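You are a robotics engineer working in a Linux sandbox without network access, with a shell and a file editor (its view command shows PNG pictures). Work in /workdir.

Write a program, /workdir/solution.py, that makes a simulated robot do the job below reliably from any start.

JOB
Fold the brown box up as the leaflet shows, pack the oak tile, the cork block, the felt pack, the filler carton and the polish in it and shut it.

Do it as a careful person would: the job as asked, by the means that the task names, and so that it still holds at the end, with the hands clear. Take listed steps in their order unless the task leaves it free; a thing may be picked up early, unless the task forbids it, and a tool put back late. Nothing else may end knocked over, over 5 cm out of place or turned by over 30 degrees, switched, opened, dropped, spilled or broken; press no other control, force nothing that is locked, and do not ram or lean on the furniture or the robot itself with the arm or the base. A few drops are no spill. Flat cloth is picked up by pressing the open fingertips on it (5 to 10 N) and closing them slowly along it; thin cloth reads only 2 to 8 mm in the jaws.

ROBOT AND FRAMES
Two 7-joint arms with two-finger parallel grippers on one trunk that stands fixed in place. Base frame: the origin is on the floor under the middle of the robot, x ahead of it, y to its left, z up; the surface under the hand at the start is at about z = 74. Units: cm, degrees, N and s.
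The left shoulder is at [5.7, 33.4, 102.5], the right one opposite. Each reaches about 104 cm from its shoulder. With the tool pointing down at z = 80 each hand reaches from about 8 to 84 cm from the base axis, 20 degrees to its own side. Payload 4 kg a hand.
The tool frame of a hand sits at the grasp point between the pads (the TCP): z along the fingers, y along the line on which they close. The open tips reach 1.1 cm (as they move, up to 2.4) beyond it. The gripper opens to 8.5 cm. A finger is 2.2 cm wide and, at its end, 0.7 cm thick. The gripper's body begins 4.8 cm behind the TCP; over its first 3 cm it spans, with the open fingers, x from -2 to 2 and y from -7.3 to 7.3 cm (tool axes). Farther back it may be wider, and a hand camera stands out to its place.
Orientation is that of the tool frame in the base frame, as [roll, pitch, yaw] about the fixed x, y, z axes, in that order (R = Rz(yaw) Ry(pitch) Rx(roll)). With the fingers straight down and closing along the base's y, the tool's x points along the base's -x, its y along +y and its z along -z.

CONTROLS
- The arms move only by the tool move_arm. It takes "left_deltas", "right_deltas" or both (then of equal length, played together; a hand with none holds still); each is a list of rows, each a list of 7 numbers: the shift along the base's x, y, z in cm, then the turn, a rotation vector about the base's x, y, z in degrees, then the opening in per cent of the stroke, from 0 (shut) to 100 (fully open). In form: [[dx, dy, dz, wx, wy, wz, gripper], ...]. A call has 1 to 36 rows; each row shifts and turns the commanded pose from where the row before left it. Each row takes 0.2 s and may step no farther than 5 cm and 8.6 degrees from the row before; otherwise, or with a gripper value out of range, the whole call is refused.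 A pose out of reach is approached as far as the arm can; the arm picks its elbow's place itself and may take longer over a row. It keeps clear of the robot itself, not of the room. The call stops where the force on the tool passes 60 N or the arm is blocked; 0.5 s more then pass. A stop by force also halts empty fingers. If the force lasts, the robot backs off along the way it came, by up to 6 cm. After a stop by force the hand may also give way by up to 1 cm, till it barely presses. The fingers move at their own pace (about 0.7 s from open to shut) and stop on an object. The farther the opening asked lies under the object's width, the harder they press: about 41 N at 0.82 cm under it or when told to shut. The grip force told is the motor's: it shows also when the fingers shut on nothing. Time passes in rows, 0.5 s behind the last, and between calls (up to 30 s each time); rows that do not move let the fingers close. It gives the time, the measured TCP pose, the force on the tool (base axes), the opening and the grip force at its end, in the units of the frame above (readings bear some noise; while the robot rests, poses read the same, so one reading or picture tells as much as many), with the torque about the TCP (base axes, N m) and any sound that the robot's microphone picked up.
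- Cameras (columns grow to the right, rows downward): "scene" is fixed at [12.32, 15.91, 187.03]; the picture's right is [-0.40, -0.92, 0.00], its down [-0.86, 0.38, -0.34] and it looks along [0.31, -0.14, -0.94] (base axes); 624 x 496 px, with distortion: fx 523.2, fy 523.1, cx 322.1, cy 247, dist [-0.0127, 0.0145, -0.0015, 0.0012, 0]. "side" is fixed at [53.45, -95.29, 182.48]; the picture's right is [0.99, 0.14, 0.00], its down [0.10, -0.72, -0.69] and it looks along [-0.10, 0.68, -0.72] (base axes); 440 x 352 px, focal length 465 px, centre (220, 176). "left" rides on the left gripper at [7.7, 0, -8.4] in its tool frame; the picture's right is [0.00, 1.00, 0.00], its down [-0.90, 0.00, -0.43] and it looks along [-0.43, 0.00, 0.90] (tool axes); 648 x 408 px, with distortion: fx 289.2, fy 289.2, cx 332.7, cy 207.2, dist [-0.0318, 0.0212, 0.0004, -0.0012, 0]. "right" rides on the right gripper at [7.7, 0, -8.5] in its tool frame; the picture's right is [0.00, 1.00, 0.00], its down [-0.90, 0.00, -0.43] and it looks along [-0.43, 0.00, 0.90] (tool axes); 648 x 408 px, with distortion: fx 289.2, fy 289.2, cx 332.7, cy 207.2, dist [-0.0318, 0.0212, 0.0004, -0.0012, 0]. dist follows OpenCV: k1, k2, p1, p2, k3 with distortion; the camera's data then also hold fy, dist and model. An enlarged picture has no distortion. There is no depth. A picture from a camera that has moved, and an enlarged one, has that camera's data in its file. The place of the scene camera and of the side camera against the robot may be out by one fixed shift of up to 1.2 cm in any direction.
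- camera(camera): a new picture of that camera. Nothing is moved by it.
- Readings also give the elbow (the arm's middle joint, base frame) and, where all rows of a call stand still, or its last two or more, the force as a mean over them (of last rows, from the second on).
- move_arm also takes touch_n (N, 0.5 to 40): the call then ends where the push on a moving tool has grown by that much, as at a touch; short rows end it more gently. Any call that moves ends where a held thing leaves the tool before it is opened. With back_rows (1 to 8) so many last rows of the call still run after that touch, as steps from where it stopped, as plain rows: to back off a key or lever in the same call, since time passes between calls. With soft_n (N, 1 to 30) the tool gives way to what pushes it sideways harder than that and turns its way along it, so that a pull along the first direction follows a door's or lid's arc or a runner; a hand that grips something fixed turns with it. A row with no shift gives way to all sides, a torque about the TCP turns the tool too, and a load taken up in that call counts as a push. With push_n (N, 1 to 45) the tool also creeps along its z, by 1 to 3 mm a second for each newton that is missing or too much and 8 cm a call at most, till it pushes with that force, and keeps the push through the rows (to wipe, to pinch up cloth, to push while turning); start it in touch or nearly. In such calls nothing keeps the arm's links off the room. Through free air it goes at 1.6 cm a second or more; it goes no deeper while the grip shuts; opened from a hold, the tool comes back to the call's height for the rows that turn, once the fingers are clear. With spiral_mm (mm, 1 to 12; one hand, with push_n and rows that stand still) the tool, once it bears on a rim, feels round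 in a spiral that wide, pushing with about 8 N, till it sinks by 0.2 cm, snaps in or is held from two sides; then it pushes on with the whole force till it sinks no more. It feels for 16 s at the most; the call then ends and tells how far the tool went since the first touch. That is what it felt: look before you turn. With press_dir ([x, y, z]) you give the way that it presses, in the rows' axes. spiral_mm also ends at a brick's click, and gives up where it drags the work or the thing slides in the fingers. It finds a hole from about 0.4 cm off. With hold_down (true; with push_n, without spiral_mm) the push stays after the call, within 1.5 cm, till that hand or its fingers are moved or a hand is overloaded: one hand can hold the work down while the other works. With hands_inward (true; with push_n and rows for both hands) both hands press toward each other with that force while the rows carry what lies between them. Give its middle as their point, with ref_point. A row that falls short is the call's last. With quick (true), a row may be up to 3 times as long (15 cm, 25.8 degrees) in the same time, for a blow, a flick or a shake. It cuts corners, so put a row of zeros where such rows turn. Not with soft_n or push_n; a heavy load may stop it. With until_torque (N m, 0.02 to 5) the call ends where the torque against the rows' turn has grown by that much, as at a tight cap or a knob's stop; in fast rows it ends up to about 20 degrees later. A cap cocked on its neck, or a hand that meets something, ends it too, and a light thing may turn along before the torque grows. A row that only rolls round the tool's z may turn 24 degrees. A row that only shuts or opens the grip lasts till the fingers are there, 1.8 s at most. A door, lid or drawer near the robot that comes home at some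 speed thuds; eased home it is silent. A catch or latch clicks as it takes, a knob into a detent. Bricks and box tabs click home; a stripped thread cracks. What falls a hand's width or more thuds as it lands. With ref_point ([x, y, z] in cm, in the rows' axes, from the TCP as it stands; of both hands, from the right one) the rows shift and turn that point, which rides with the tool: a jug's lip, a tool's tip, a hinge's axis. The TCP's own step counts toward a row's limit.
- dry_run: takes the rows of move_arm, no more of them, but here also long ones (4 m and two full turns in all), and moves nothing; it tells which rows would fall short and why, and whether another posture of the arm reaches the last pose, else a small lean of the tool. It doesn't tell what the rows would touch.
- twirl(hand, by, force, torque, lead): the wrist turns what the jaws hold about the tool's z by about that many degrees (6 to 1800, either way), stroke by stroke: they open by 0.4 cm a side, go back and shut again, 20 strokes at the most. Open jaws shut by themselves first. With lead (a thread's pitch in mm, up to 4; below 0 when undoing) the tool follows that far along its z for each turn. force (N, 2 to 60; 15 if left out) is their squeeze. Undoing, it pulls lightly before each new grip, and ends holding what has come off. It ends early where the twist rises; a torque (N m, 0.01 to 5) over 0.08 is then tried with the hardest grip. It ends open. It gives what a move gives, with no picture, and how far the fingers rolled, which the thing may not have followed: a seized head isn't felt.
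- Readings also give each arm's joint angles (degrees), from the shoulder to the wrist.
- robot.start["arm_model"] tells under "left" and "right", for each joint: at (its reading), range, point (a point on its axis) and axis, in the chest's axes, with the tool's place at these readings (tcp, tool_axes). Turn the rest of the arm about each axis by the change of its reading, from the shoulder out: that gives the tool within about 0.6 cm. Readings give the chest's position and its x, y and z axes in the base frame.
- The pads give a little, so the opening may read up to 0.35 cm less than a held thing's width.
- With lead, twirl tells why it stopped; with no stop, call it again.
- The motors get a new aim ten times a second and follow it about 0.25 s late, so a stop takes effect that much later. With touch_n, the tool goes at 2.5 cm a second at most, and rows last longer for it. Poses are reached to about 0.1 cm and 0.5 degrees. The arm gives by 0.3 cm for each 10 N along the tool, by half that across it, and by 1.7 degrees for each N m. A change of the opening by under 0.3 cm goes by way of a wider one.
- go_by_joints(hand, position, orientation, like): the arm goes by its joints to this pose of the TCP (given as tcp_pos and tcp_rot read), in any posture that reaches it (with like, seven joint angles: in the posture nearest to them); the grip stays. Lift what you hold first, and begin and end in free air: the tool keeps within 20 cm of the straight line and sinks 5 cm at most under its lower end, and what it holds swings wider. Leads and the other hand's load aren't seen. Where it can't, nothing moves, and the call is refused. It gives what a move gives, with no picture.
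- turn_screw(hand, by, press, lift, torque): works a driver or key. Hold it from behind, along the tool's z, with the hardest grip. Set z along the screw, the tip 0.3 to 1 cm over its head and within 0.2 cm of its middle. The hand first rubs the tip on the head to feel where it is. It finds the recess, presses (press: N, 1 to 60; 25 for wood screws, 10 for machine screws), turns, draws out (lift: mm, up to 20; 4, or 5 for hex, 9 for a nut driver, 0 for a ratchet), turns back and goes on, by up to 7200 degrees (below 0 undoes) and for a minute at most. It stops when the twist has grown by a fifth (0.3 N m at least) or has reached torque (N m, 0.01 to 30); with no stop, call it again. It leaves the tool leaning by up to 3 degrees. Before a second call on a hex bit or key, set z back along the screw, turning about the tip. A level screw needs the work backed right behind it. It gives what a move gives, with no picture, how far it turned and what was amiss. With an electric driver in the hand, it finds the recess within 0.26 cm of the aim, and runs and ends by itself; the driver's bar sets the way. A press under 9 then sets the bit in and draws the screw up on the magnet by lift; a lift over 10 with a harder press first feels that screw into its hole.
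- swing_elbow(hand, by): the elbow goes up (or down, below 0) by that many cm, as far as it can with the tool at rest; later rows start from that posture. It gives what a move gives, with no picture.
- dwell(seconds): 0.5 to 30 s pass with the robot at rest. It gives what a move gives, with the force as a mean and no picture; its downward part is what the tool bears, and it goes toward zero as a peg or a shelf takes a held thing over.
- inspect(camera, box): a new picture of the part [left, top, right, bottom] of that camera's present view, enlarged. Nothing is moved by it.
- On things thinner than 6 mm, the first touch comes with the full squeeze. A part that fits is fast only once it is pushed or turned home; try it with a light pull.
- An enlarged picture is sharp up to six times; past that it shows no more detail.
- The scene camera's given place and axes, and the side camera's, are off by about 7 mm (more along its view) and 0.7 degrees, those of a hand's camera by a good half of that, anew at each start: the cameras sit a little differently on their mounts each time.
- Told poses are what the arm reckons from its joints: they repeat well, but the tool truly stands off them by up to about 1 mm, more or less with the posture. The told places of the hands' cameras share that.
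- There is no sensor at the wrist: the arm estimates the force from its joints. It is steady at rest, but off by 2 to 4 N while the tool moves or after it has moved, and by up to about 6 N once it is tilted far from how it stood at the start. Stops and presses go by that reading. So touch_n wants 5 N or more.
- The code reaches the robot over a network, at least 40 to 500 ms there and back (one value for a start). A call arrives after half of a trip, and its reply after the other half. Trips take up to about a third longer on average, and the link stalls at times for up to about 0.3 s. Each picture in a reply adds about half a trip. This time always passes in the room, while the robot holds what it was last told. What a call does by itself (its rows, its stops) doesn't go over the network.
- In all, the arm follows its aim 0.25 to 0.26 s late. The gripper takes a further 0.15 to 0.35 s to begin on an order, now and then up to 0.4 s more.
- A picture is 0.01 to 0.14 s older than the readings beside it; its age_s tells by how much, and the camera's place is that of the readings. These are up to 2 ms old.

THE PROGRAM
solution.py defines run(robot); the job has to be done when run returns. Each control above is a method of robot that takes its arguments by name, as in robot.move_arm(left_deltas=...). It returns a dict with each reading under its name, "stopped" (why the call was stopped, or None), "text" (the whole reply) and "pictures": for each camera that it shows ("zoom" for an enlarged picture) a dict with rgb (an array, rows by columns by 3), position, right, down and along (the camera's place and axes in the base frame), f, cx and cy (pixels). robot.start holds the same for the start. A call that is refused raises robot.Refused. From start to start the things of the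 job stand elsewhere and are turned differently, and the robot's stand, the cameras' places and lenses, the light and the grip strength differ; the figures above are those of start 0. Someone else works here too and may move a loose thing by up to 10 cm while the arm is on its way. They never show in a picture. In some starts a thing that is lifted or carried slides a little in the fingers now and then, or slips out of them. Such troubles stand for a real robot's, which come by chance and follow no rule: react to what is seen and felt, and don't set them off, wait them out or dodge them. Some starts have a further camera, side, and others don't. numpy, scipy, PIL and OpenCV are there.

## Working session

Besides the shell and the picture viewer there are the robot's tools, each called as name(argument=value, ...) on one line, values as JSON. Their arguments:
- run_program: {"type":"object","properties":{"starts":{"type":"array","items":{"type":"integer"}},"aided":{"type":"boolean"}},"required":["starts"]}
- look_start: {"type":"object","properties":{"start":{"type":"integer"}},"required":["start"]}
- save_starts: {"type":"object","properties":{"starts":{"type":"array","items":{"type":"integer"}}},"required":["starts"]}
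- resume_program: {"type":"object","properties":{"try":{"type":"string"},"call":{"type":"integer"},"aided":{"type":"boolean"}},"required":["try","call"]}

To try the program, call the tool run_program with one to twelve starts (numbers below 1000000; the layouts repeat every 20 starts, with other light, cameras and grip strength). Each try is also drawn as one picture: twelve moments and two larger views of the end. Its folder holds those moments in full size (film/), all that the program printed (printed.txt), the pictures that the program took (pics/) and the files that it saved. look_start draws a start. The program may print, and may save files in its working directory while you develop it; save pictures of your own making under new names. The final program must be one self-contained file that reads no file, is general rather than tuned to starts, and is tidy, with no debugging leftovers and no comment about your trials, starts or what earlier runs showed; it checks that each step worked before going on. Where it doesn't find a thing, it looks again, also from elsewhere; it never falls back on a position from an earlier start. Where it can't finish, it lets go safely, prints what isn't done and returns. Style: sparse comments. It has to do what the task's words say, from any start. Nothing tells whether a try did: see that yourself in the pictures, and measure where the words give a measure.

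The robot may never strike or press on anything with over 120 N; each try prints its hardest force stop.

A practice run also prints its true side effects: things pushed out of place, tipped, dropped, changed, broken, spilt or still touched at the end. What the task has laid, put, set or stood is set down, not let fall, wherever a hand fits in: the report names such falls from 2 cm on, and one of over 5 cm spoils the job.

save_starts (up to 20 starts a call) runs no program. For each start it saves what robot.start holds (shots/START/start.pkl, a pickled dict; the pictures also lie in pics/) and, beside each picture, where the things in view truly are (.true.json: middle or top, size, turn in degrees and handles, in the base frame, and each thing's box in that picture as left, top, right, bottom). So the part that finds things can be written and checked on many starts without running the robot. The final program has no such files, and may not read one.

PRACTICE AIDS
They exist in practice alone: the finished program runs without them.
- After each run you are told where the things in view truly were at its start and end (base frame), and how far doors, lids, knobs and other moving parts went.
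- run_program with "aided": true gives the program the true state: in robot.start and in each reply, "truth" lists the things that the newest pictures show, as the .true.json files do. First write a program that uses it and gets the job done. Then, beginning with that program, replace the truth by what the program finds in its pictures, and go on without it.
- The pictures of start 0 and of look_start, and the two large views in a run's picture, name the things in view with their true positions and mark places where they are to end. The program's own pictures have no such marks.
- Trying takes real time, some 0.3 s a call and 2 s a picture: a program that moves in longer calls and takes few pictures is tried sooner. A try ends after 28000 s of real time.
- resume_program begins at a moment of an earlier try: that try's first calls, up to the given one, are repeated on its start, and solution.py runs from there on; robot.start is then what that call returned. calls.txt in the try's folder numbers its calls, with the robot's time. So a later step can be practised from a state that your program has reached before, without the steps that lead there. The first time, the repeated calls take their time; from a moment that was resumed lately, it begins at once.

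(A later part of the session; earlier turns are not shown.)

```bash
cd /workdir && cat job.py
```

```text
def posed(points, A, opening=0):
    return [(np.array(point, float), A, opening) for point in points]


def holds(hand, u, v):
    """Ways for a shut hand to press the card on the table."""
    leans = grid([-24, -16, -8, 0, 8], OUTWARD[hand] * np.array([0, 8, 16, 24, 30]))
    return [Option(0.015 * lean @ lean, posed([(u, v, CRUISE), (u, v, CARD)], attitude(cam, lean)))
            for cam in (0, 90, 180, 270) for lean in leans]


def on_lid(u, *links, face=CARD / 2):
    """A place on the outer face of the back wall or of the lid; each link is a bend and a length."""
    point, total = np.array([u, WALL_V, CARD / 2]), 0.0
    for bend, length in links:
        total += bend
        ray = cos(total) * V + sin(total) * UP
        point = point + length * ray
    return point + face * np.cross(ray, U)


def with_room(choices):
    if choices[0].room < -0.8:
        raise Trouble('there is no room for the hand')
    return choices


class Job(Bench):
    def press_point(self, holder, push):
        spot, A, _ = holder.poses[1]
        give = self.give(holder.hand) @ push
        return spot - sole(A) * UP + give / max(1, np.linalg.norm(give) / MOST_GIVE), A

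    def hold_down(self, holder, push, first=None, second=None):
        """Puts the holding hand down in two moves, which the other hand may share."""
        spot, A = self.press_point(holder, np.zeros(3))
        self.move({holder.hand: [(spot + 0.8 * UP, A)], **(first or {})})
        way = [self.press_point(holder, -2 * UP), self.press_point(holder, push)]
        self.move({holder.hand: way, **(second or {})}, step=0.8)

    def slide(self, holder, shift):
        """Draws what is under the holding hand along the table."""
        self.hold_down(holder, -10 * UP)
        self.move({holder.hand: [self.aimed(holder.hand) + shift]}, step=0.8)
        self.rise()
        self.look()

    def make_room(self, plan, out):
        """Takes the hands to an edge of the card, sliding the card away from whatever lies too close to that edge."""
        work, holder = self.take_places(plan)
        if work.room < 0.1:
            self.slide(holder, -2.5 * out)
            work, holder = self.take_places(plan)
        return work, holder

    def press_on(self, hand, goal, way, most):
        """Makes up for the arm's give until the tips are level with the goal along that way."""
        for _ in range(4):
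            short = (goal - self.tip(hand)) @ way
            if short < 0.07 or -self.force(hand) @ way > most:
                break
            self.move({hand: [self.aimed(hand) + min(1.2 * short, 0.6) * way]})

    def check_bends(self, expected, slack):
        self.rise()
        self.look(expected)
        for name, bend in expected.items():
            if self.bends[name] < bend - slack:
                raise Trouble(f'the {name} is bent by only {self.bends[name]:.0f} degrees')

    def lift_edge(self, work, holder, hinge, out, width, angle, push, heave):
        """Presses the finger tips against a flat panel's edge and takes it up by friction."""
        hand, A = work.hand, work.poses[0][1]
        lead = at_height(leading_point(A, -out), sole(A))
        edge = hinge + width * out - lead
        C = self.give(hand)
        grounded = edge - (0.15 + 4 * C[2, 2]) * UP
        self.hold_down(holder, 0.45 * push * out - 40 * UP,
                       {hand: [(edge + 0.7 * out + 0.8 * UP, A)]}, {hand: [grounded + 0.7 * out]})
        if self.tip(hand)[2] < edge[2] - 0.22:
            # The finger is beyond the table's edge.
            grounded = edge + 0.08 * UP
        way = [grounded + 0.7 * out, grounded - 0.5 * out, grounded - 0.1 * out - C @ (push * out)]
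        self.move({hand: way}, step=0.7, rest=1)
        arc, lengths = [], np.append(np.arange(-0.15, 1, 0.2), np.arange(1.1, np.radians(angle) * width + 0.25, 0.5))
        for a in np.degrees(lengths / width):
            ray, normal = cos(a) * out + sin(a) * UP, cos(a) * UP - sin(a) * out
            arc.append(hinge + (width - 0.1) * ray - lead + C @ (heave * np.clip(a / 6, 0, 1) * normal - push * ray))
        self.move({hand: arc}, rest=1)

    def fold_panel(self, name, width, places, hold_spot, angle, seconds):
        """Lifts a flat panel at one of the places along it, and bends it so far that it stays up when it has sprung back."""
        _, out, crease, _ = PANELS[name]
        along = np.abs(np.cross(UP, out))
        options = []
        for place, flip, inward, aside in grid(places, [0, 180], range(0, 21, 4), range(-21, 22, 7)):
            hinge = crease * out + place * along
            points = [hinge + reach * out + z * UP for reach, z in ((width + 1.8, 7), (width + 1.8, 0), (1, 3.5), (-2, 1))]
            options.append(Option(0.3 * abs(place - np.mean(places)) + 0.6 * inward + 0.03 * inward ** 2 + 0.02 * aside ** 2,
                                  posed(points, attitude(bearing(out) + flip, aside * along - inward * out)), hinge))

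        def helps(hand, hinge):
            return holds(hand, *hold_spot(hinge @ along + 2 * OUTWARD[hand]))
        work, holder = self.make_room(lambda: self.plan(dict.fromkeys(HANDS, options), helps), out)
        hand, hinge, A = work.hand, work.detail, work.poses[0][1]
        if self.bends[name] < 20:
            self.lift_edge(work, holder, hinge, out, width, 48, 18, 5)
        else:
            self.hold_down(holder, 7 * out - 40 * UP)
        C = self.give(hand)
        shank = -unit((A[:, 2] @ out) * out + A[2, 2] * UP)

        def carrying(bend, push=0.0, heave=0.0):
            """The tips' place while the panel lies on the side of the fingers."""
            ray, normal = cos(bend) * out + sin(bend) * UP, cos(bend) * UP - sin(bend) * out
            edge = hinge + CARD / 2 * (UP - normal) + width * ray
            touch = edge - 1.1 * (shank if shank @ normal > 0 else ray)
            return touch - leading_point(A, -out) + C @ (heave * normal - push * ray)
        low = at_height(carrying(16) + 0.5 * out, 0.2 - sole(A))
        way = [(self.tip(hand), A), carrying(45) + 0.9 * out + UP, low + 1.5 * UP + 0.3 * out, low]
        way += [carrying(a, np.interp(a, [45, 90], [6, 0]), np.interp(a, [20, 35, 130], [1, 5, 7]))
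                for a in np.linspace(21, angle, 10)]
        self.move({hand: way}, step=1.8)
        until = self.last['time_s'] + seconds
        self.press_on(hand, carrying(angle), cos(angle) * UP - sin(angle) * out, 32)
        self.wait_until(until)
        self.move({hand: [carrying(a) for a in np.linspace(angle, 0.5 * angle, 5)[1:]] + [carrying(0.5 * angle) + out]})

    def fold_side(self, side):
        name = SIDES[side] + ' side'
        self.fold_panel(name, WALL, (-7, -3.5, 0, 3.5, 7), lambda v: (-5 * side, np.clip(v, -8, 8)), 154, 7)
        self.bends.update({f'{SIDES[side]} {end} ear': -40 for end in ('front', 'back')})
        self.check_bends({name: 90}, 15)

    def fold_wing(self, side):
        name = SIDES[side] + ' wing'
        self.fold_panel(name, WING, (22.5, 27, 31.5), lambda v: (-4.5 * side, np.clip(v, 19, 31)), 156, 7)
        self.check_bends({name: 94}, 14)

    def fold_flap(self):
        self.fold_panel('flap', FLAP, (-6, -3, 0, 3, 6), lambda u: (0.5 * u, 18), 100, 0)
        self.check_bends({'flap': 51}, 20)

    def fold_ear(self, side, end):
        """Sweeps an ear round its crease, into the box."""
        def sweep(A):
            start = np.array([side * (15.8 + 4 * max(0, side * A[0, 2])), end * 12.4, 2.3])
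            way = [at_height(start, 6), start]
            for a in np.linspace(-8, 162, 11):
                ray, normal = cos(a) * end * V - sin(a) * side * U, -sin(a) * end * V - cos(a) * side * U
                # The rising finger keeps the ear's lower edge out of the slots in the floor.
                height = np.interp(a, [5, 60, 115, 160], [1.8, 2.2, 3.7, 2.7])
                hinge = np.array([side * (SIDE_U + CARD), end * EAR_V, height])
                stout = max((PAD @ A.T @ normal).max(), 1.4 * abs(A[:, 1] @ normal)) + abs(A[:, 2] @ normal)
                way.append(hinge + 4.3 * ray - (stout + CARD / 2) * normal + A[:, 2])
            return posed(way + [way[-1] + 3.2 * ray], A)
        options = [Option(0.01 * (inward ** 2 + aside ** 2) + 2 * excess(inward, 0.5 * aside),
                          sweep(attitude(cam, [-side * inward, end * aside])))
                   for cam, inward, aside in grid(range(0, 360, 90), range(0, 29, 4), [8, 16, 24, 32])]
        works = {hand: [option._replace(cost=option.cost + 20 * (OUTWARD[hand] != end)) for option in options]
                 for hand in HANDS}
        work, holder = self.take_places(lambda: self.plan(
            works, lambda hand, _: holds(hand, -6 * side, 3 * end) if OUTWARD[hand] == end else holds(hand, 0, -6 * end)))
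        self.hold_down(holder, -28 * UP, {work.hand: work.poses[:2]})
        if self.move({work.hand: work.poses[2:-1]}, rest=14, touch_n=16):
            raise Trouble('the ear has caught on something')
        self.move({work.hand: work.poses[-1:]})
        self.check_bends({f'{SIDES[side]} {"back" if end > 0 else "front"} ear': 90}, 28)

    def raise_front(self):
        """Raises the front wall and bends the inner wall over the ears."""
        options = [Option(0.6 * abs(u) + 0.02 * aside ** 2,
                          posed([(u, -23, CRUISE), (u, -22.9, 0), (u, -12, 9), (u, -8, 5)], attitude(cam, [aside, 0])), u)
                   for u, cam, aside in grid([0, -2.5, 2.5, -5.65, 5.65, -8.6, 8.6], [90, 270], [-15, -8, 0, 8])]
        work, holder = self.make_room(lambda: self.plan({'right': options}, lambda hand, u: holds(hand, 0.55 * u, 6)), -V)
        hand, u, A = work.hand, work.detail, work.poses[0][1]
        hinge, width = np.array([u + leading_point(A, V)[0], -WALL_V, 0]), INNER_EDGE - WALL_V + CARD * (4 < abs(u) < 7.3)
        if self.bends['front wall'] < 15:
            self.lift_edge(work, holder, hinge, -V, width, 33, 11, 2.5)
            self.wait_until(self.last['time_s'] + 2.5)
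        else:
            self.hold_down(holder, -5 * V - 40 * UP)

        def pushing(wall, curl, reach=4.2):
            """The tips' place at that reach from the wall's top crease; a short reach makes that crease take the bend."""
            top = hinge + CARD / 2 * UP + WALL * (sin(wall) * UP - cos(wall) * V)
            ray = sin(wall + curl) * UP - cos(wall + curl) * V
            touch = top + (5.3 * ray - 1.2 * UP if wall + curl < 90 else reach * ray) - CARD / 2 * np.cross(ray, U)
            return touch - leading_point(A, V if wall + curl <= 180 else -V)
        low = np.array([u, -WALL_V - width - 1.7, 0.05 - sole(A)])
        self.move({hand: [(self.tip(hand), A), self.tip(hand) - 1.5 * V + UP, low + 4 * UP, low + 0.5 * UP, low]})
        stages = [(8, 22), (20, 36), (35, 40), (52, 42), (68, 44, 3.6),
                  (80, 52, 3), (85, 70, 3), (86, 92, 5.3), (88, 107, 3.5)]
        self.move({hand: [low + V] + [pushing(*stage) for stage in stages]}, step=0.9, rest=15)
        self.rise([hand], 12)
        self.check_bends({'front wall': 51, 'wall top': 60}, 26)

    def lock_front(self):
        """Rolls the front wall with one finger on either side of it, pinches the roll flat and presses the tabs home."""
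        def inner_pad(A, v, z, opening, tilt=0):
            spin = turn(tilt * U)
            return np.array([0, v, z - sole(A)]) - spin @ [0, opening / 2, shortening(opening)], spin @ A, opening
        stages = [(v, z, 5.8)
                  for v, z in ((-16, 12), (-16, 7.8), (-12.7, 7.8), (-9.9, 7.9), (-8.2, 6.8), (-7.2, 5.2), (-7.2, 3))]
        if self.failed:
            # A wall that is curled already has to be raised by the outer finger.
            stages = [(v, z, 8.5, 40) for v, z in ((-14.5, 12.5), (-14.5, 6.8), (-12.5, 6.3), (-9.5, 6.3), (-8.3, 6.6))]
            stages += [(-7.6, 7.2, 7.5, 40), (-7, 7.2, 6, 40), (-6.9, 5.6, 5, 28), (-7, 3.9, 4.4, 10)]
        stages += [(-7.4, 2, 4), (-8.2, 1, 2.8)]
        options = [Option(0.02 * aside ** 2, [inner_pad(attitude(cam, [aside, 0]), *stage) for stage in stages])
                   for cam, aside in grid([0, 180], [-15, -8, 0])]
        work, holder = self.take_places(lambda: self.plan({'right': options}, lambda hand, _: holds(hand, 0, 6)))
        hand, A = work.hand, work.poses[-1][1]
        pad = partial(inner_pad, A)
        self.hold_down(holder, -5 * V - 40 * UP, {hand: work.poses[:2]})
        for pose in work.poses[2:]:
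            self.persist({hand: [pose]}, step=1.0)

        def pinch(pull):
            """Tells whether the roll is flat. A slight lift keeps the tabs from jamming on the floor."""
            self.persist({hand: [pad(-10.3 - pull, self.tip(hand)[2] + sole(A) + 0.15 + 0.2 * pull, 0)]}, rest=3)
            return self.reading(hand, 'width') < 1.3
        for _ in range(3):
            flat = any(map(pinch, (0.0, 0.5, 1.0, 1.5)))
            self.persist({hand: [pad(-8.8, 1, 3)]}, rest=3)
            if flat:
                break
        self.persist({hand: [pad(-8.8, 7, 3)]})
        if not flat:
            raise Trouble('the roll does not go flat')
        top = np.array([0, -10.2, WALL + CARD - sole(A)])
        self.move({hand: [(top + 1.5 * UP, A, 0)]}, rest=2)
        for push in (25, 35, 45):
            self.move({hand: [top, top - self.give(hand) @ (push * UP)]}, step=0.8, rest=8)
            if self.clicks >= 2:
                break
        self.bends.update(LOCKED)
        self.check_bends({'front wall': 90}, 10)
        if not self.clicks:
            raise Trouble('the tabs have not clicked')
        self.bends.update(LOCKED)
        self.fast.update(LOCKED)

    def raise_back(self):
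        """Pinches the flap and draws the lid up taut, so that the back wall's crease takes the bend."""
        def pinching(u, A, angle, opening=0):
            lid = min(0.35 * angle, 13.0)
            A = turn(0.19 * angle * U) @ A
            return on_lid(u, (angle - lid, WALL), (lid, LID), face=0) - 1.4 * A[:, 2], A, opening
        options = []
        for u, cam, aside in grid([0, -5], [0, 180], range(-30, 1, 6)):
            A = attitude(cam, [aside, 0])
            poses = [pinching(u, A, *stage) for stage in ((0, 7), (60, 0), (105, 0))]
            options.append(Option(0.01 * aside ** 2 + 0.1 * abs(u), posed([at_height(poses[0][0], 7)], A, 7) + poses, u))
        work, holder = self.take_places(lambda: self.plan({'left': options}, lambda hand, u: holds(hand, 0.5 * u, 0)))
        hand, pose = work.hand, partial(pinching, work.detail, work.poses[0][1])
        self.hold_down(holder, -32 * UP, {hand: [pose(0, 7)]})
        self.move({hand: [pose(0, opening) for opening in (5.1, 3.4, 1.7, 0)]}, rest=4)
        if not self.grips(hand):
            raise Trouble('the flap is not between the fingers')
        C = self.give(hand)
        way = [(p + C @ (4 * unit((p - WALL_V * V) * [0, 1, 1])), A) for p, A, _ in map(pose, np.linspace(0, 105, 11))]
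        self.move({hand: way}, step=2.0, rest=25)
        self.move({hand: [pose(angle) for angle in (92, 80, 68)]})
        p, A, _ = pose(66)
        self.move({hand: [(p, A, 6)] * 4 + [p - 5 * A[:, 2]]})
        self.bends.update({'flap': 34, 'lid': -2})
        self.check_bends({'back wall': 30}, 15)

    def grasps(self, hand, name, shift=0.0):
        """Ways to take a thing across its width and to set it into its place, leaning about the line between the pads."""
        pose, size, level = self.things[name]
        centre, yaw = at_height(self.to_box(pose), level) + shift, pose[2] - self.pose[2]
        *slot, slot_yaw = SLOTS[name]
        width, options = size[1], []
        for cam, lean, flip, room in grid(yaw + np.arange(0, 360, 30 if name == ROUND else 90 if size[0] == width else 180),
                                          range(-36, 37, 9), [0, 180], [2.2, 1.2]):
            A, B = (attitude(way, lean * heading(way)) for way in (cam, slot_yaw + flip))
            above = (0.3 - sole(A)) * UP
            take = centre + above + shortening(width) * A[:, 2]
            put = np.append(slot, CARD) + above + shortening(width) * B[:, 2]
            poses = posed([take + 6 * UP, take], A, width + room) + posed([put + 7 * UP, put], B, width + 0.7)
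            cost = 0.03 * lean ** 2 + 12 * (2.2 - room) + excess(0, OUTWARD[hand] * centre[1])
            options.append(Option(cost, poses, len(options)))
        return options

    def free_up(self, name):
        """Slides a thing that cannot be taken where it lies to where it can."""
        pose, size, level = self.things[name]
        obstacles = self.obstacles(but=name)
        tree, top = cKDTree(obstacles), placed(top_rim(name, size) + level * UP, pose)

        def cost(shift):
            way = [top + s * self.axes @ shift for s in (0.5, 1)]
            foot = way[1] - size[2] * UP
            ground = max(sum(view.read(view.likeness[kind], foot).mean() for kind in ('table', 'card', name))
                         for view in self.views)
            return (np.linalg.norm(shift) + 200 * excess(1, tree.query(way)[0].min()) + 300 * excess(0.8, ground)
                    + min(self.rank(hand, self.grasps(hand, name, shift), obstacles)[0].cost for hand in HANDS))
        shift = min((length * heading(way) for length, way in grid([3, 6, 11], range(0, 360, 45))), key=cost)
        spot = at_height(self.to_box(pose), level + size[2])
        options = [Option(0.01 * lean @ lean, posed([spot + 4 * UP, spot, spot + shift], attitude(cam, lean)))
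                   for cam in range(0, 360, 90) for lean in grid(range(-36, 13, 12), range(-24, 25, 12))]
        choices = self.plan(dict.fromkeys(HANDS, options), lambda hand, _: self.lookouts(hand), obstacles)
        self.go_to(with_room(choices))
        if not self.look():
            self.slide(choices[0], shift)

    def pick_up(self, name):
        def plan():
            grasps = {hand: self.grasps(hand, name) for hand in HANDS}
            return self.plan(grasps, lambda hand, _: self.lookouts(hand), self.obstacles(but=name))
        if name not in self.things:
            self.seek(name)
        work = plan()[0]
        if work.cost > 75 or work.room < 0.1:
            self.free_up(name)
        work, helper = self.take_places(lambda: with_room(plan()))
        work = work._replace(poses=self.grasps(work.hand, name)[work.detail].poses)
        hand, (over, take, _, _), size = work.hand, work.poses, self.things.pop(name).size
        if name not in self.in_sight:
            raise Trouble('it is no longer there')
        self.move({hand: [over, take[0] + 2.5 * UP]}, step=2.0)
        self.move({hand: [take]}, step=0.5, touch_n=10)
        if self.tip(hand)[2] > take[0][2] + 0.7:
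            raise Trouble('the fingers have met something on their way down')
        self.move({hand: [(self.aimed(hand), None, size[1] - 0.7)]}, rest=3)
        if not self.grips(hand) or self.reading(hand, 'width') > size[1] + 0.25:
            self.move({hand: [(self.aimed(hand), None, take[2])]}, rest=3)
            raise Trouble('it is not squarely and alone between the fingers')
        return size, work, helper

    def slid(self, name, size, work):
        """How far the held thing lies off the middle of the pads, as seen over its place."""
        put, A, _ = work.poses[3]
        view = next(view for view in self.views if view.camera == work.hand)
        middle = at_height(SLOTS[name], CARD) + self.tip(work.hand) - put
        pose = at_height(self.to_base(middle), self.pose[2] + SLOTS[name][2])
        pose, score = locate_thing(view, view.likeness[name], name, size, pose, 0, middle[2])
        along = unit(at_height(A[:, 0], 0))
        return (score > 0.5) * ((self.to_box(pose) - middle) @ along) * along

    def put_in(self, name, size, work, helper):
        hand, (_, _, above, (put, A, opening)) = work.hand, work.poses
        self.reach({hand: Goal(*above[:2], self.opening[hand], work.swivel),
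                    helper.hand: Goal(*helper.poses[0], helper.swivel)})
        self.look()
        put = put - self.slid(name, size, work)
        self.move({hand: [at_height(put, above[0][2]), (put + 3 * UP, A)]}, step=2.0)
        if not self.grips(hand):
            raise Slip('it has slipped from the fingers')
        self.move({hand: [put - 0.3 * UP]}, step=0.4, touch_n=7)
        self.move({hand: [(self.tip(hand), None, opening)]}, rest=3)
        self.move({hand: [self.aimed(hand) - 3 * A[:, 2]]})
        self.rise([hand], 12)
        self.things[name] = Thing(at_height(self.to_base(put), self.pose[2] + SLOTS[name][2]), size, CARD)
        self.astray.discard(name)

    def in_place(self, name):
        return name in self.things and np.abs(self.to_box(self.things[name].pose) - SLOTS[name])[:2].max() < 1.2

    def pack(self, name):
        self.put_in(name, *self.pick_up(name))
        self.look({'back wall': 30})
        if name not in self.in_sight:
            self.seek(name)
        if not self.in_place(name):
            raise Trouble('it is not in its place')

    def check_packing(self):
        for name in SIZES:
            if not self.in_place(name):
                self.pack(name)
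        self.things.clear()

    def shut_lid(self):
        """Swings the lid over, pushes its flap in behind the front wall and presses the lid home."""
        if self.failed:
            self.look({'lid': 60, 'back wall': 87, 'flap': 60})
        low = np.clip(self.bends['back wall'] + 0.8 * self.bends['lid'] - 15, 8, 30)

        def sweep(u, A):
            way = [on_lid(u, (wall, WALL), (0, LID)) + 2.8 * A[:, 2] for wall in np.linspace(low, 48, 4)]
            stages = (54, 6, 17.5), (72, 4, 16), (84, 6, 9), (92, 12, 7.5), (92, 25, 6.2), (92, 40, 5.2), (93, 55, 5.2)
            way += [on_lid(u, (wall, WALL), (lid, s)) for wall, lid, s in stages]
            return np.maximum(np.array([way[0] + 4 * V] + way) - leading_point(A, -V), [-np.inf, -np.inf, 1.5])

        def tucks(hand, u):
            on_wall = [(u / 2, -10.9, CRUISE), (u / 2, -10.9, WALL - 0.53)]
            return [Option(0.02 * aside ** 2, posed(on_wall, attitude(270, [aside, -33]))
                           + posed([(u / 2, -17.5, 4.5)], attitude(270, [aside, 0]))) for aside in (0, -6, -12)]
        options = []
        for u, aside in grid([0, -3, -6], range(-24, 1, 6)):
            A = attitude(90, [aside, 35])
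            options.append(Option(0.03 * aside ** 2 + abs(u), posed([*sweep(u, A), (u, -3, 6)], A), u))
        work, helper = self.take_places(lambda: self.plan({'left': options}, tucks))
        u, A, (before, B, _) = work.detail, work.poses[0][1], helper.poses[2]

        def pressing(lid, s, push):
            return on_lid(u, (92, WALL), (lid, s)) - leading_point(A, V) - self.give('left') @ (push * UP)
        self.hold_down(helper, -20 * UP)
        self.move({'left': work.poses[:-1]}, step=2.0)
        p = self.tip('right')
        self.move({'right': [p, p + UP, before + 2.5 * UP, (before, B)]})
        self.move({'left': [pressing(lid, 3, 6) for lid in (62, 72)]}, step=0.5)
        C, D = self.give('left'), self.give('right')
        backstop, top = self.aimed('left'), np.array([before[0], -10.2, WALL + CARD - sole(B)])
        self.move({'right': [before + 1.5 * V]})
        idle = self.force('right')
        stages = (2, -3.3, -0.7), (4, -2.3, 0.6), (7, 0, 0.6)
        self.move({'left': [backstop - C @ (push * V) for push, _, _ in stages],
                   'right': [top + [0, v, z] + D @ (push * V) for push, v, z in stages]}, step=0.4, rest=2)
        if (idle - self.force('right')) @ V < 3 and self.bends['lid'] < 75:
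            raise Trouble('the finger has missed the flap')
        guide = top + D @ (4 * V - 20 * UP)
        self.move({'right': [guide]}, step=0.6)
        p = self.tip('left')
        self.move({'left': [p, p + 2 * UP, pressing(56, 14, 0)]})
        for lid, lean in ((68, 0), (72, 5), (75, 10), (78, 12), (81, 12)):
            self.move({'left': [pressing(lid, 14, 5)], 'right': [(guide, turn(lean * U) @ B)]}, step=0.8)
        p = self.tip('right')
        self.move({'right': [p, p + 0.5 * UP - 0.6 * V, p + UP - 3 * V]}, step=1.0)
        self.move({'left': [pressing(87.5, 14.3, 4)]}, step=0.8, rest=30)
        self.bends.update({'back wall': 90, 'lid': 90, 'flap': 90})
        self.rise(height=16)
        self.go_to_lookouts(-90)
        self.check_bends({'lid': 90}, 8)

    def steps(self):
        return {'fold the near side up': partial(self.fold_side, -1),
                'fold the far side up': partial(self.fold_side, 1),
                'fold the far front ear in': partial(self.fold_ear, 1, -1),
                'fold the near front ear in': partial(self.fold_ear, -1, -1),
                'fold the far back ear in': partial(self.fold_ear, 1, 1),
                'fold the near back ear in': partial(self.fold_ear, -1, 1),
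                'raise the front wall': self.raise_front,
                'lock the front wall': self.lock_front,
                'fold the near wing up': partial(self.fold_wing, -1),
                'fold the far wing up': partial(self.fold_wing, 1),
                'fold the flap up': self.fold_flap,
                'raise the back wall': self.raise_back,
                **{'pack the ' + name: partial(self.pack, name) for name in SIZES},
                'check the packing': self.check_packing,
                'shut the lid': self.shut_lid}

    def attempt(self, title, step):
        self.failed = []
        for tries in range(5):
            try:
                if tries:
                    self.look()
                step()
                return True
            except Trouble as trouble:
                print(f'Could not {title}: {trouble}')
                self.failed += self.chosen
                self.let_go()
        return False


def run(robot):
    job = Job(robot)
    steps = {'find the box': job.survey, **job.steps()}
    for title, step in list(steps.items()):
        if not job.attempt(title, step):
            print('Not done: ' + ', '.join(steps))
            return
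        del steps[title]
    print('The box is folded, packed and shut.')
```

```bash
cd /workdir && cat rig.py && cat extra.py && cat dev.py && cat mk.py
```

```text
TIP, TIP_TO_WRIST, STROKE = 2.4, 33.4, 8.5
UPPER_ARM, FOREARM, REACH = 42.1, 31.4, 71.0
JOINT_STIFFNESS, TOOL_STIFFNESS, MOST_GIVE = 1e5, 30.0, 3.3
EASY_JOINTS = np.array([[-150, 12, -150, 0, -150, 22, -152], [150, 115, 150, 137, 150, 108, 152]])
SWIVELS = {32: 0, 52: 4, 12: 4, -12: 10}
CRUISE = 9.0
PAD = grid([-1.1, 1.1], [-0.72, 0.72], [0])
# Spheres round the shut hand: place from the finger tips in tool axes, radius, and the share of the opening that moves it.
HAND_SHAPE = np.array([[x, side * y, z, r, side / 2] for side in (-1, 1) for x, y, z, r in (
    (0.55, 0.35, -0.5, 0.6), (-0.55, 0.35, -0.5, 0.6), (0.45, 0.7, -1.6, 0.8), (-0.45, 0.7, -1.6, 0.8),
    (0, 0.8, -3.3, 1.4), (0, 1.5, -5.6, 2))] + [
    [0, 4, -9, 2.5, 0], [0, -4, -9, 2.5, 0], [0, 0, -11, 4, 0], [7.7, 0, -11.5, 2.6, 0], [0, 0, -16, 4.4, 0],
    [5.5, 2.8, -18.5, 2.8, 0], [5.5, -2.8, -18.5, 2.8, 0], [0, 0, -22, 4.6, 0], [0, 0, -28, 4.8, 0], [0, 0, -33.4, 5.8, 0]])

Goal = namedtuple('Goal', 'tip attitude opening swivel')


def attitude(cam, lean=(0.0, 0.0)):
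    """Fingers down, the camera toward the heading cam, the wrist leaning by the level vector lean (degrees)."""
    x = heading(cam)
    return turn([-lean[1], lean[0], 0]) @ np.column_stack([x, [x[1], -x[0], 0], -UP])


def leading_point(A, way):
    """The lowest point of the pads' edge that leads when they go that way."""
    corners = PAD @ A.T
    a, b = corners[np.argsort(corners @ way)[2:]]
    share = np.clip(0.5 + (a[2] - b[2]) / 0.3, 0, 1)
    return a + share * (b - a)


def sole(A):
    return (PAD @ A.T)[:, 2].min()


def shortening(opening):
    """How far the finger tips draw back from their shut place at that opening."""
    return 5.69 - np.sqrt(5.715 ** 2 - (opening / 2 - 0.55) ** 2)


def gap(a, b):
    """The least room between two sets of spheres."""
    apart = np.linalg.norm(a[..., :, None, :3] - b[..., None, :, :3], axis=-1)
    return (apart - a[..., :, None, 3] - b[..., None, :, 3]).min()


class Arm:
    """An arm's geometry. Its swivel is the elbow's angle round the line from shoulder to wrist, from up to outward."""

    def __init__(self, hand, start):
        self.shoulder = np.array(start['arm_model'][hand]['point'][0]) * [1, 1, 0] + start['chest position']
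        self.mirror = np.array([1, OUTWARD[hand], 1])

    def elbow_axes(self, wrist):
        line = unit(wrist - self.shoulder)
        out = unit(np.cross(UP, line))
        return line, np.cross(line, out), self.mirror[1] * out

    def swivel(self, elbow, wrist):
        return bearing([axis @ (elbow - self.shoulder) for axis in self.elbow_axes(wrist)[1:]])

    def compliance(self, elbow, wrist, tip):
        """How far the finger tips give, in cm per newton."""
        upper = unit(elbow - self.shoulder)
        axes = [UP, unit(np.cross(UP, upper)), upper, unit(np.cross(upper, wrist - elbow))]
        J = np.cross(axes, [tip - self.shoulder] * 3 + [tip - elbow])
        return J.T @ J / JOINT_STIFFNESS + np.eye(3) / TOOL_STIFFNESS

    def posture(self, tip, R, opening, swivel):
        """The joint angles, their strain (0 is easy) and the spheres round the arm, at a pose or at an array of poses."""
        opening, swivel = np.asarray(opening, float)[..., None], np.asarray(swivel, float)[..., None]
        wrist = tip - TIP_TO_WRIST * R[..., 2]
        stretch = np.linalg.norm(wrist - self.shoulder, axis=-1)
        line, up, out = self.elbow_axes(wrist)
        along = np.minimum((stretch ** 2 + UPPER_ARM ** 2 - FOREARM ** 2) / (2 * stretch), UPPER_ARM - 0.01)[..., None]
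        elbow = self.shoulder + along * line + np.sqrt(UPPER_ARM ** 2 - along ** 2) * (cos(swivel) * up + sin(swivel) * out)
        joints, (x, y, z) = [], np.eye(3)
        for link in unit([elbow - self.shoulder, wrist - elbow, R[..., 2]]) * self.mirror:
            joints += [np.arctan2(dot(link, y), dot(link, x)), np.arccos(dot(link, z))]
            y, z = unit(np.cross(z, link)), link
            x = np.cross(y, z)
        back = -R[..., 0] * self.mirror
        joints = np.degrees(np.stack([-joints[0], *joints[1:], np.arctan2(dot(back, y), dot(back, x))], -1))
        cramp = np.abs(joints - np.clip(joints, *EASY_JOINTS)).sum(-1)
        strain = 30 * excess(stretch, REACH) + excess(stretch, REACH - 5) + 4 * cramp
        moves = HAND_SHAPE[:, 4]
        local = HAND_SHAPE[:, :3] + (opening * moves)[..., None] * V - (shortening(opening) * (moves != 0))[..., None] * UP
        links = np.stack([elbow + s * (end - elbow) for end in (wrist, self.shoulder) for s in (0.0, 0.25, 0.5, 0.75)], -2)
        centres = np.concatenate([tip[..., None, :] + local @ np.swapaxes(R, -1, -2), links], -2)
        radii = np.broadcast_to(np.append(HAND_SHAPE[:, 3], [5.8] * 8), centres.shape[:-1])
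        return joints, strain, np.concatenate([centres, radii[..., None]], -1)


class Rig:
    """Both hands, moved by the point of their shut finger tips in the frame of the box."""

    def __init__(self, robot):
        self.robot = robot
        self.last = robot.start
        self.arm = {hand: Arm(hand, robot.start) for hand in HANDS}
        self.aim = {hand: self.measured(hand) for hand in HANDS}
        self.opening = dict.fromkeys(HANDS, STROKE)
        self.pose = np.array([52.0, -5.0, 0.0])
        self.clicks = 0

    @property
    def axes(self):
        return turn(self.pose[2] * UP)

    def to_base(self, p):
        return at_height(self.pose, TABLE) + np.asarray(p, float) @ self.axes.T

    def to_box(self, p):
        return (p - at_height(self.pose, TABLE)) @ self.axes

    def reading(self, hand, name):
        return np.array(self.last[f'{hand}_{name}'], float)

    def measured(self, hand):
        return self.reading(hand, 'tcp_pos'), Rot.from_euler('xyz', self.reading(hand, 'tcp_rot'), degrees=True).as_matrix()

    def limb(self, hand):
        """The elbow, the wrist and the finger tips in the base frame."""
        p, R = self.measured(hand)
        return self.reading(hand, 'elbow'), p + (TIP - TIP_TO_WRIST) * R[:, 2], p + TIP * R[:, 2]

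    def tip(self, hand):
        return self.to_box(self.limb(hand)[2])

    def aimed(self, hand):
        p, R = self.aim[hand]
        return self.to_box(p + TIP * R[:, 2])

    def att(self, hand):
        return self.axes.T @ self.aim[hand][1]

    def swivel(self, hand):
        return self.arm[hand].swivel(*self.limb(hand)[:2])

    def force(self, hand):
        return self.reading(hand, 'wrist_force') @ self.axes

    def give(self, hand):
        return self.axes.T @ self.arm[hand].compliance(*self.limb(hand)) @ self.axes

    def grips(self, hand):
        return self.reading(hand, 'gripper_force') > 6 and self.reading(hand, 'width') > 0.12

    def posture(self, hand, tip, A, opening, swivel):
        return self.arm[hand].posture(self.to_base(tip), self.axes @ A, opening, swivel)

    def call(self, control, **arguments):
        try:
            reply = getattr(self.robot, control)(**arguments)
        except self.robot.Refused as refusal:
            raise Trouble(f'{control} was refused: {refusal}') from refusal
        self.clicks += str(reply.get('heard')).count('click')
        if 'left_tcp_pos' in reply:
            self.last = reply
        return reply

    def move(self, ways, step=3.0, rest=0, **options):
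        """Runs each hand through its waypoints (tip, attitude, opening), of which the last two may be left out.

        Tells whether a touch has ended the move.
        """
        rows = {hand: [] for hand in ways}
        now = {hand: (*self.aim[hand], self.opening[hand]) for hand in ways}
        for i in range(max(map(len, ways.values())) + rest):
            legs, count = {}, 1
            for hand, way in ways.items():
                point = way[min(i, len(way) - 1)]
                tip, A, opening = ((point if isinstance(point, tuple) else (point,)) + (None, None))[:3]
                p0, R0, opening0 = now[hand]
                R = R0 if A is None else self.axes @ A
                opening = opening0 if opening is None else float(np.clip(opening, 0, STROKE))
                now[hand] = self.to_base(tip) - TIP * R[:, 2], R, opening
                shift, spin = now[hand][0] - p0, rotvec(R @ R0.T)
                count = max(count, int(np.ceil(max(np.linalg.norm(shift) / step, np.linalg.norm(spin) / 8.4))))
                legs[hand] = np.append(shift, spin)
            for hand in ways:
                rows[hand] += [(legs[hand] / count).round(6).tolist() + [100 * now[hand][2] / STROKE]] * count
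        for k in range(0, max(map(len, rows.values())), 36):
            part = {hand: rows[hand][k:k + 36] for hand in ways}
            reply = self.call('move_arm', **{hand + '_deltas': part[hand] for hand in ways}, **options)
            self.opening.update({hand: part[hand][-1][6] * STROKE / 100 for hand in ways})
            if reply['stopped'] or any('out of reach' in key for key in reply):
                self.aim.update({hand: self.measured(hand) for hand in (HANDS if reply['stopped'] else ways)})
                if 'left the tool' in str(reply['stopped']):
                    raise Slip('it has slipped from the fingers')
                if reply['stopped'] and 'touch_n' in options:
                    return True
                raise Trouble(reply['stopped'] or 'a place is out of reach')
        self.aim.update({hand: now[hand][:2] for hand in ways})
        return False

    def persist(self, ways, **options):
        """Moves with card between the fingers, and goes on where the robot takes the card's giving way for a lost grip."""
        ends = {hand: ways.get(hand, [(self.aimed(hand), self.att(hand))])[-1:] for hand in HANDS}
        for ways in (ways, ends, ends):
            with suppress(Slip):
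                return self.move(ways, **options)

    def wait_until(self, moment):
        if moment - self.last['time_s'] > 0.5:
            self.call('dwell', seconds=moment - self.last['time_s'])

    def go_by_joints(self, hand, tip, A, swivel):
        R = self.axes @ A
        p = self.to_base(tip) - TIP * R[:, 2]
        self.call('go_by_joints', hand=hand, position=p.tolist(), like=self.posture(hand, tip, A, 0, swivel)[0].tolist(),
                  orientation=Rot.from_matrix(R).as_euler('xyz', degrees=True).tolist())
        self.aim[hand] = p, R

    def set_elbow(self, hand, swivel):
        """Swings the elbow round in stages, so that the tool hardly leaves its place."""
        now = self.swivel(hand)
        if abs(swivel - now) > 12:
            for stage in np.linspace(now, swivel, int(abs(swivel - now) / 32) + 2)[1:]:
                self.go_by_joints(hand, self.aimed(hand), self.att(hand), stage)

    def unwind(self, hand):
        """Takes the arm to a high posture with all its joints far from their limits."""
        ahead = self.to_box(self.arm[hand].shoulder + [40, 0, 2])
        self.go_by_joints(hand, ahead, self.axes.T @ attitude(-90 * OUTWARD[hand]), 0)

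    def rise(self, hands=HANDS, height=CRUISE):
        low = [hand for hand in hands if self.aimed(hand)[2] < height - 0.5]
        if low:
            self.move({hand: [self.tip(hand), at_height(self.tip(hand), height)] for hand in low}, step=4.0)
_init = Bench.__init__
def init(g, robot):
    robot.start = dict(robot.start, pictures={c: p for c, p in robot.start['pictures'].items() if c != 'side'}); _init(g, robot)
    RNG[:] = [np.random.default_rng(int(np.asarray(robot.start['pictures']['scene']['rgb'], int).sum()) if robot.start['pictures'] else 0)]
Bench.__init__ = init
RNG, CARRY, DROPPED = [], [], set()
@patch(Job, 'put_in')
def _(g, old, name, size, work, helper):
    far = np.linalg.norm((g.tip(work.hand) - work.poses[2][0])[:2])
    CARRY[:] = [name, work.hand, min(far, 30) * RNG[0].uniform(0, 1), work.poses[2][0]]
    try: return old(name, size, work, helper)
    finally: CARRY.clear()
@patch(Rig, 'call')
def _(g, old, control, **a):
    if CARRY and CARRY[0] not in DROPPED and control == 'move_arm' and CARRY[1] + '_deltas' in a:
        name, hand, left, goal = CARRY; rows = np.array(a[hand + '_deltas'])
        near = np.linalg.norm((g.tip(hand) + np.cumsum(rows[:, :3], 0) @ g.axes - goal)[:, :2], axis=1) < left + 1
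        if near.any():
            k = max(0, near.argmax() - 2); rows[k:, 6] = np.minimum(100, rows[k:, 6] + 20); a[hand + '_deltas'] = rows.tolist()
            old(control, **{key: v[:k + 3] if key.endswith('deltas') else v for key, v in a.items()})
            g.aim.update({h: g.measured(h) for h in HANDS}); DROPPED.add(name)
            old('dwell', seconds=2); old('camera', camera='scene'); old('camera', camera=hand); t = g.robot.truth[name]
            log(f"DROP #{g.robot.n} {name[:4]} {fmt(g.to_box(t['centre']))} tilt {t['tilt']:.0f}", True)
            raise Slip('x')
    return old(control, **a)
@patch(Job, 'check_packing')
def _(g, old):
    old(); log('PACKED ' + ' '.join(fmt(g.to_box(g.robot.truth[n]['centre']) - at_height(SLOTS[n], 0)) for n in SIZES), True)


# ---- development harness ----
import pickle, base64, traceback, time, sys
def fmt(x):
    if isinstance(x, np.ndarray) and x.shape == (3, 3):
        w = rotvec_between(UP, -x[:, 2]); return f"A({bearing((turn(-w) @ x)[:, 0]):.0f};{w[1]:.0f},{-w[0]:.0f})"
    if isinstance(x, np.ndarray): return str(np.round(x, 1).tolist()).replace(' ', '').replace('.0,', ',').replace('.0]', ']')
    if isinstance(x, (tuple, list)): return '(' + ' '.join(map(fmt, x)) + ')'
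    if isinstance(x, float): return f'{x:.1f}'
    return str(x)
def panel(n):
    n = n[10:].replace('left', 'near').replace('right', 'far').replace('lid wing', 'wing').replace('lid flap', 'flap').replace('side wall', 'side')
    return n
def abbr(n): return {'far wing': 'Fw', 'near wing': 'Nw', 'flap': 'flap', 'lid': 'lid'}.get(n) or ''.join(w[0] for w in n.replace('near', 'N').replace('far', 'F').split())
LINES = []
def log(s, loud=False):
    LINES.append(s)
    if loud or LOUD: print(s)
LOUD = False
class Spy:
    def __init__(self, robot):
        self.robot, self.start, self.Refused = robot, robot.start, robot.Refused
        self.n = CALL0; self.truth = {x['name']: x for x in robot.start.get('truth', [])}; self.g = None; self.shown = {}
    def __getattr__(self, name):
        f = getattr(self.robot, name)
        def call(**kw):
            self.n += 1
            r = f(**kw)
            self.truth.update({x['name']: x for x in r.get('truth', [])})
            for k, v in r.items():
                if 'out of reach' in k: log(f'SHORT #{self.n} {k[:5]} {v} {r[k.split()[0].split("_")[0] + "_joint angles"]}', True)
                if k == 'heard': log(f'SOUND #{self.n} {v}')
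            if r.get('stopped'): log(f'STOP #{self.n} ' + r['stopped'][:150])
            return r
        return call
def true_pose(g):
    b = g.robot.truth['brown box']; return np.array(b['centre'][:2] + [b['yaw']])
def true_thing(g, n):
    b = g.robot.truth[n]; return np.array(b['centre'][:2] + [b['yaw'] + 90 * (n == 'oak tile')])
def say(g, tag, hands):
    s = f" #{g.robot.n} t{g.last['time_s']:.0f} {tag} "
    for h in hands:
        s += f"{h[0]}:{fmt(g.tip(h))} F{fmt(np.round(g.force(h)))} " + (f"w{g.last[h + '_width']:.2f}/{g.last[h + '_gripper_force']:.0f} " if g.last[h + '_width'] > .1 else '')
    for n, x in g.robot.truth.items():
        if n == 'brown box':
            v = np.append(g.to_box(x['centre'])[:2], [x['yaw'] - g.pose[2], x['tilt']])
            if np.abs(v - g.robot.shown.get(n, 9)).max() > .15: s += f"box{fmt(v)} "; g.robot.shown[n] = v
        if 'now' in x and n.startswith('brown') and abs(x['now'] - g.robot.shown.get(n, 0)) > 1.5:
            s += f"{abbr(panel(n))}={x['now']:.0f} "; g.robot.shown[n] = x['now']
    log(s)
def patch(cls, name):
    def deco(f):
        old = getattr(cls, name); setattr(cls, name, lambda self, *a, **k: f(self, partial(old, self), *a, **k))
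    return deco
SLOW = []
@patch(Rig, 'move')
def _(g, old, ways, step=3.0, rest=0, **o):
    tag = sys._getframe(2).f_code.co_name; n = max(map(len, ways.values()))
    try:
        if (tag, n) not in SLOW: return old(ways, step, rest, **o)
        for i in range(n):
            old({h: [w[min(i, len(w) - 1)]] for h, w in ways.items()}, step, rest if i == n - 1 else 0, **o); say(g, f' s{i}', ways)
    finally: say(g, tag, ways)
@patch(Rig, 'set_elbow')
def _(g, old, hand, swivel):
    if abs(g.swivel(hand) - swivel) > 12: log(f' elbow {hand} {g.swivel(hand):.0f}->{swivel} q{fmt(g.reading(hand, "joint angles").round())}')
    old(hand, swivel)
@patch(Bench, 'plan')
def _(g, old, *a):
    r = old(*a)
    log(' plan ' + ' + '.join(f'{c.hand[0]} c{c.cost:.0f} {fmt(c.poses[0][0])}{fmt(c.poses[0][1])} sw{c.swivel}' for c in r) + f' gap{gap(r[0].spheres, r[1].spheres):.1f}')
    return r
def seen(g, tag):
    T = g.robot.truth; s = f' {tag} #{g.robot.n} '
    if 'brown box' in T:
        s += 'err' + fmt(g.pose - true_pose(g)); now = {panel(n): x['now'] for n, x in T.items() if 'now' in x}
        s += ''.join(f' {abbr(n)}={b:.0f}/{now[n]:.0f}' for n, b in g.bends.items() if n in now and abs(b - now[n]) > 3)
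        for n, t in g.things.items():
            if n in T:
                e = t.pose - true_thing(g, n); e[2] = wrap(e[2], 90 if n == 'felt pack' else 180) * (n != ROUND)
                if np.abs(e / [.45, .45, 4]).max() > 1: s += f' {n[:3]}{fmt(e)}'
    else: s += fmt(g.pose) + ''.join(f' {abbr(n)}={b:.0f}' for n, b in g.bends.items() if b) + ''.join(f' {n[:3]}{fmt(g.to_box(t.pose)[:2])}' for n, t in g.things.items())
    log(s + ''.join(f' no-{n[:3]}' for n in g.things if n not in g.in_sight))
@patch(Bench, 'look')
def _(g, old, *a, **k):
    r = old(*a, **k); seen(g, 'MOVED' if r else 'look'); return r
SAVED = {}
LOOKS = []
@patch(Bench, 'take_views')
def _(g, old):
    old(); LOOKS.append((g.robot.n, state(g), pickle.dumps(g.robot.truth)))
@patch(Job, 'slid')
def _(g, old, name, size, work):
    r = old(name, size, work); t = g.robot.truth.get(name)
    log(f' slid {fmt(r)}' + (f" true {fmt(g.to_box(t['centre']) - at_height(SLOTS[name], CARD + SIZES[name][2] / 2) - g.tip(work.hand) + work.poses[3][0])} tilt {t['tilt']}" if t else ''))
    return r
def state(g): return pickle.dumps({k: ({n: tuple(t) for n, t in v.items()} if k == 'things' else v) for k, v in g.__dict__.items() if k not in ('robot', 'last', 'arm', 'views', 'chosen', 'failed')})
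def run(robot):
    spy = Spy(robot); g = Job(spy)
    if STATE:
        g.__dict__.update(pickle.loads(base64.b64decode(STATE))); g.things = {n: Thing(*t) for n, t in g.things.items()}
    steps = list({'find the box': g.survey, **g.steps()}.items())
    try:
        for k, (title, step) in list(enumerate(steps))[FIRST:LAST + 1]:
            SAVED[k] = (spy.n, state(g)); log(f'== {k} {title} #{spy.n} t{g.last.get("time_s", 0):.0f}')
            if not g.attempt(title, step): log('FAILED ' + title, True); break
            if k == 0: seen(g, 'survey'); log(' offsets ' + ' '.join(c + fmt(o) for c, o in g.offsets.items()))
        else:
            SAVED[k + 1] = (spy.n, state(g)); log(f'DONE #{spy.n} t{g.last["time_s"]:.0f} cpu{time.process_time():.0f}', True)
    except Exception as e:
        log(traceback.format_exc()); log(f'CRASH {e!r} line {traceback.extract_tb(e.__traceback__)[-1].lineno}', True)
    finally:
        pickle.dump(SAVED, open('saved.pkl', 'wb')); pickle.dump(LOOKS, open('looks.pkl', 'wb')); open('log.txt', 'w').write('\n'.join(LINES) + '\n')
@patch(Bench, 'let_go')
def _(g, old):
    log(f'TROUBLE #{g.robot.n} {sys.exc_info()[1]}'); old()
# usage: mk.py final | mk.py LAST [run-prefix FIRST]   (extra.py is appended if present)
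import sys,glob,pickle,base64,os
src=''.join(open(f).read() for f in ('geo.py','vis.py','rig.py','plan.py','job.py'))
if sys.argv[1]!='final':
    state,n,first='',0,0
    if len(sys.argv)>2:
        run=sorted(glob.glob(f'runs/{sys.argv[2]}*'))[-1]; first=int(sys.argv[3])
        n,s=pickle.load(open(glob.glob(run+'/**/saved.pkl',recursive=True)[0],'rb'))[first]
        state=base64.b64encode(s).decode(); print('resume',run,n)
    src+=f'\nSTATE={state!r}\nCALL0={n}\nFIRST={first}\nLAST={sys.argv[1]}\n'+open('dev.py').read()+(open('extra.py').read() if os.path.exists('extra.py') else '')
compile(src,'solution.py','exec'); open('solution.py','w').write(src)
```

```bash
cd /workdir && cat looks.py && echo ------ && cat my/t26.py && echo ------ && cat my/t17.py && echo ----- && cat fall.sh && cat rep.py && nproc
```

```text
# looks.py run cols scale call[:cams]...  -> my/m.png with the pictures of the look that ended at that call
import sys,glob,os
from mont import mont
def pics(run):
    run=sorted(glob.glob(f'runs/{run}*'))[-1]
    fs=sorted((f for f in glob.glob(run+'/pics/*.png') if not os.path.basename(f).startswith('000')),key=lambda f:int(os.path.basename(f).split('_')[0]))
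    ns=[int(l.split()[0]) for l in open(run+'/calls.txt') if l.split()[-1] in('camera','inspect')]
    return dict(zip(ns[-len(fs):],fs))
def look(run,n):
    p=pics(run); out=[]
    while n in p and len(out)<4: out.insert(0,p[n]); n-=1
    return out
if __name__=='__main__':
    fs=[]
    for a in sys.argv[4:]:
        n,_,c=a.partition(':'); fs+=[f for f in look(sys.argv[1],int(n)) if not c or any(f.endswith(x+'.png') for x in c.split(','))]
    mont(fs,'my/m.png',int(sys.argv[2]),float(sys.argv[3]))
------
# t26.py name run:call... : crops round the true place of a thing, with its own pixels, and its scores
exec(open('my/off.py').read()); exec(open('rig.py').read()+open('plan.py').read().replace("            if score > best:","            OUT.append((score,view.camera,found,size,level))\n            if score > best:"))
name=[n for n in SIZES if n.startswith(sys.argv[1])][0]; cols=[]
for a in sys.argv[2:]:
    run,n=a.split(':'); n=int(n); S,T=all_looks(run)[n]; g=Bench.__new__(Bench); g.__dict__.update(S); g.things={k:Thing(*t) for k,t in S['things'].items() if k!=name}; g.astray={name}; g.never_seen=set(); g.views=views(run,n,S); t=T[name]
    g.take_views=lambda:0; OUT=[]; g.look({'back wall':30}); OUT=[]; g.find_thing(name,70)
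    print(a,'true',g.to_box(t['centre']).round(1),*[f'| {s:.2f} {cam} h{size[2]} {at_height(g.to_box(p),level).round(1)}' for s,cam,p,size,level in sorted(OUT,key=lambda x:-x[0])[:3]])
    for v in g.views:
        p=np.array(t['centre']); u,w=v.project(p); z=(p-v.position)@v.axes[:,2]; r=7*v.focal[0]/z
        if z<1 or not(0<u<v.card.shape[1] and 0<w<v.card.shape[0]): continue
        f=[f for f in looks.look(run,n) if f.endswith(v.camera+'.png')][-1]; M=np.array([[70/r,0,70-u*70/r],[0,70/r,70-w*70/r]])
        a1=cv2.warpAffine(cv2.imread(f),M,(140,140)); cv2.putText(a1,f'{n}{v.camera}',(2,12),0,0.4,(0,0,255))
        a2=cv2.warpAffine(np.uint8(255*np.dstack([v.likeness['table'],v.likeness['card'],g.own_pixels(v,name)]).clip(0,1)),M,(140,140)); cols.append(np.vstack([a1,a2]))
cv2.imwrite('my/m.png',np.hstack(cols[:9]))
------
# t17.py srcdir glob every: regression of find_thing on saved looks
exec(open('my/off.py').read()); src=sys.argv[1]
exec(''.join(open(f'{src}/{f}.py').read() for f in('geo','vis','rig','plan')))
res={}; bad=[]
for d in sorted(glob.glob(sys.argv[2])):
    run=d[5:]; L=all_looks(run); ns=sorted(L); k13=stepcalls(run).get(13,1e9)
    for i in range(1,len(ns)-1):
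        n=ns[i]
        if i%(int(sys.argv[3]) if n>k13 else 9): continue
        S,T=L[n]; S2=L[ns[i+1]][0]; g=Bench.__new__(Bench); g.__dict__.update(S); g.pose,g.bends=S2['pose'],S2['bends']; g.astray=set(); g.never_seen=set(); g.views=views(run,n,S); g.things={k:Thing(*t) for k,t in g.things.items()}
        for name in list(g.things):
            g.find_thing(name); t=T[name]; inside=np.abs(g.to_box(t['centre'])[:2]).max()<10
            e=np.linalg.norm(g.things[name].pose[:2]-t['centre'][:2]) if name in g.in_sight else np.nan
            res.setdefault((name,bool(inside)),[]).append(e)
            if e>1.2: bad.append(f'{run[9:]}#{n}{name[:3]}{"I"*int(inside)}{e:.1f}')
for k,e in sorted(res.items()):
    e=np.array(e); print(k,len(e),'unseen',np.isnan(e).sum(),'med',np.nanmedian(e).round(2),'p95',np.nanpercentile(e,95).round(2))
print(*bad)
-----
# [RETRY=1] fall.sh [cost limit]: stand-in on all 20 layouts, two at a time
rm -f my/fk/*.txt; python3 mk.py 99
seq 0 19 | xargs -P2 -n10 sh -c 'd=$(mktemp -d -p /workdir/my); ln -s /workdir/shots /workdir/my $d; cd $d; python3 /workdir/fake.py "$@" 2>&1; rm $d/*; rmdir $d' _ | grep "DONE\|Error" | sed 's/DONE.*/DONE/' | sort | uniq -c
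python3 fks.py ${1:-70} | cut -c1-100 | head -${2:-40}
def rep(path,*pairs):
    s=open(path).read()
    for a,b in zip(pairs[::2],pairs[1::2]):
        assert s.count(a)==1,(s.count(a),a)
        s=s.replace(a,b)
    open(path,'w').write(s)
2
```

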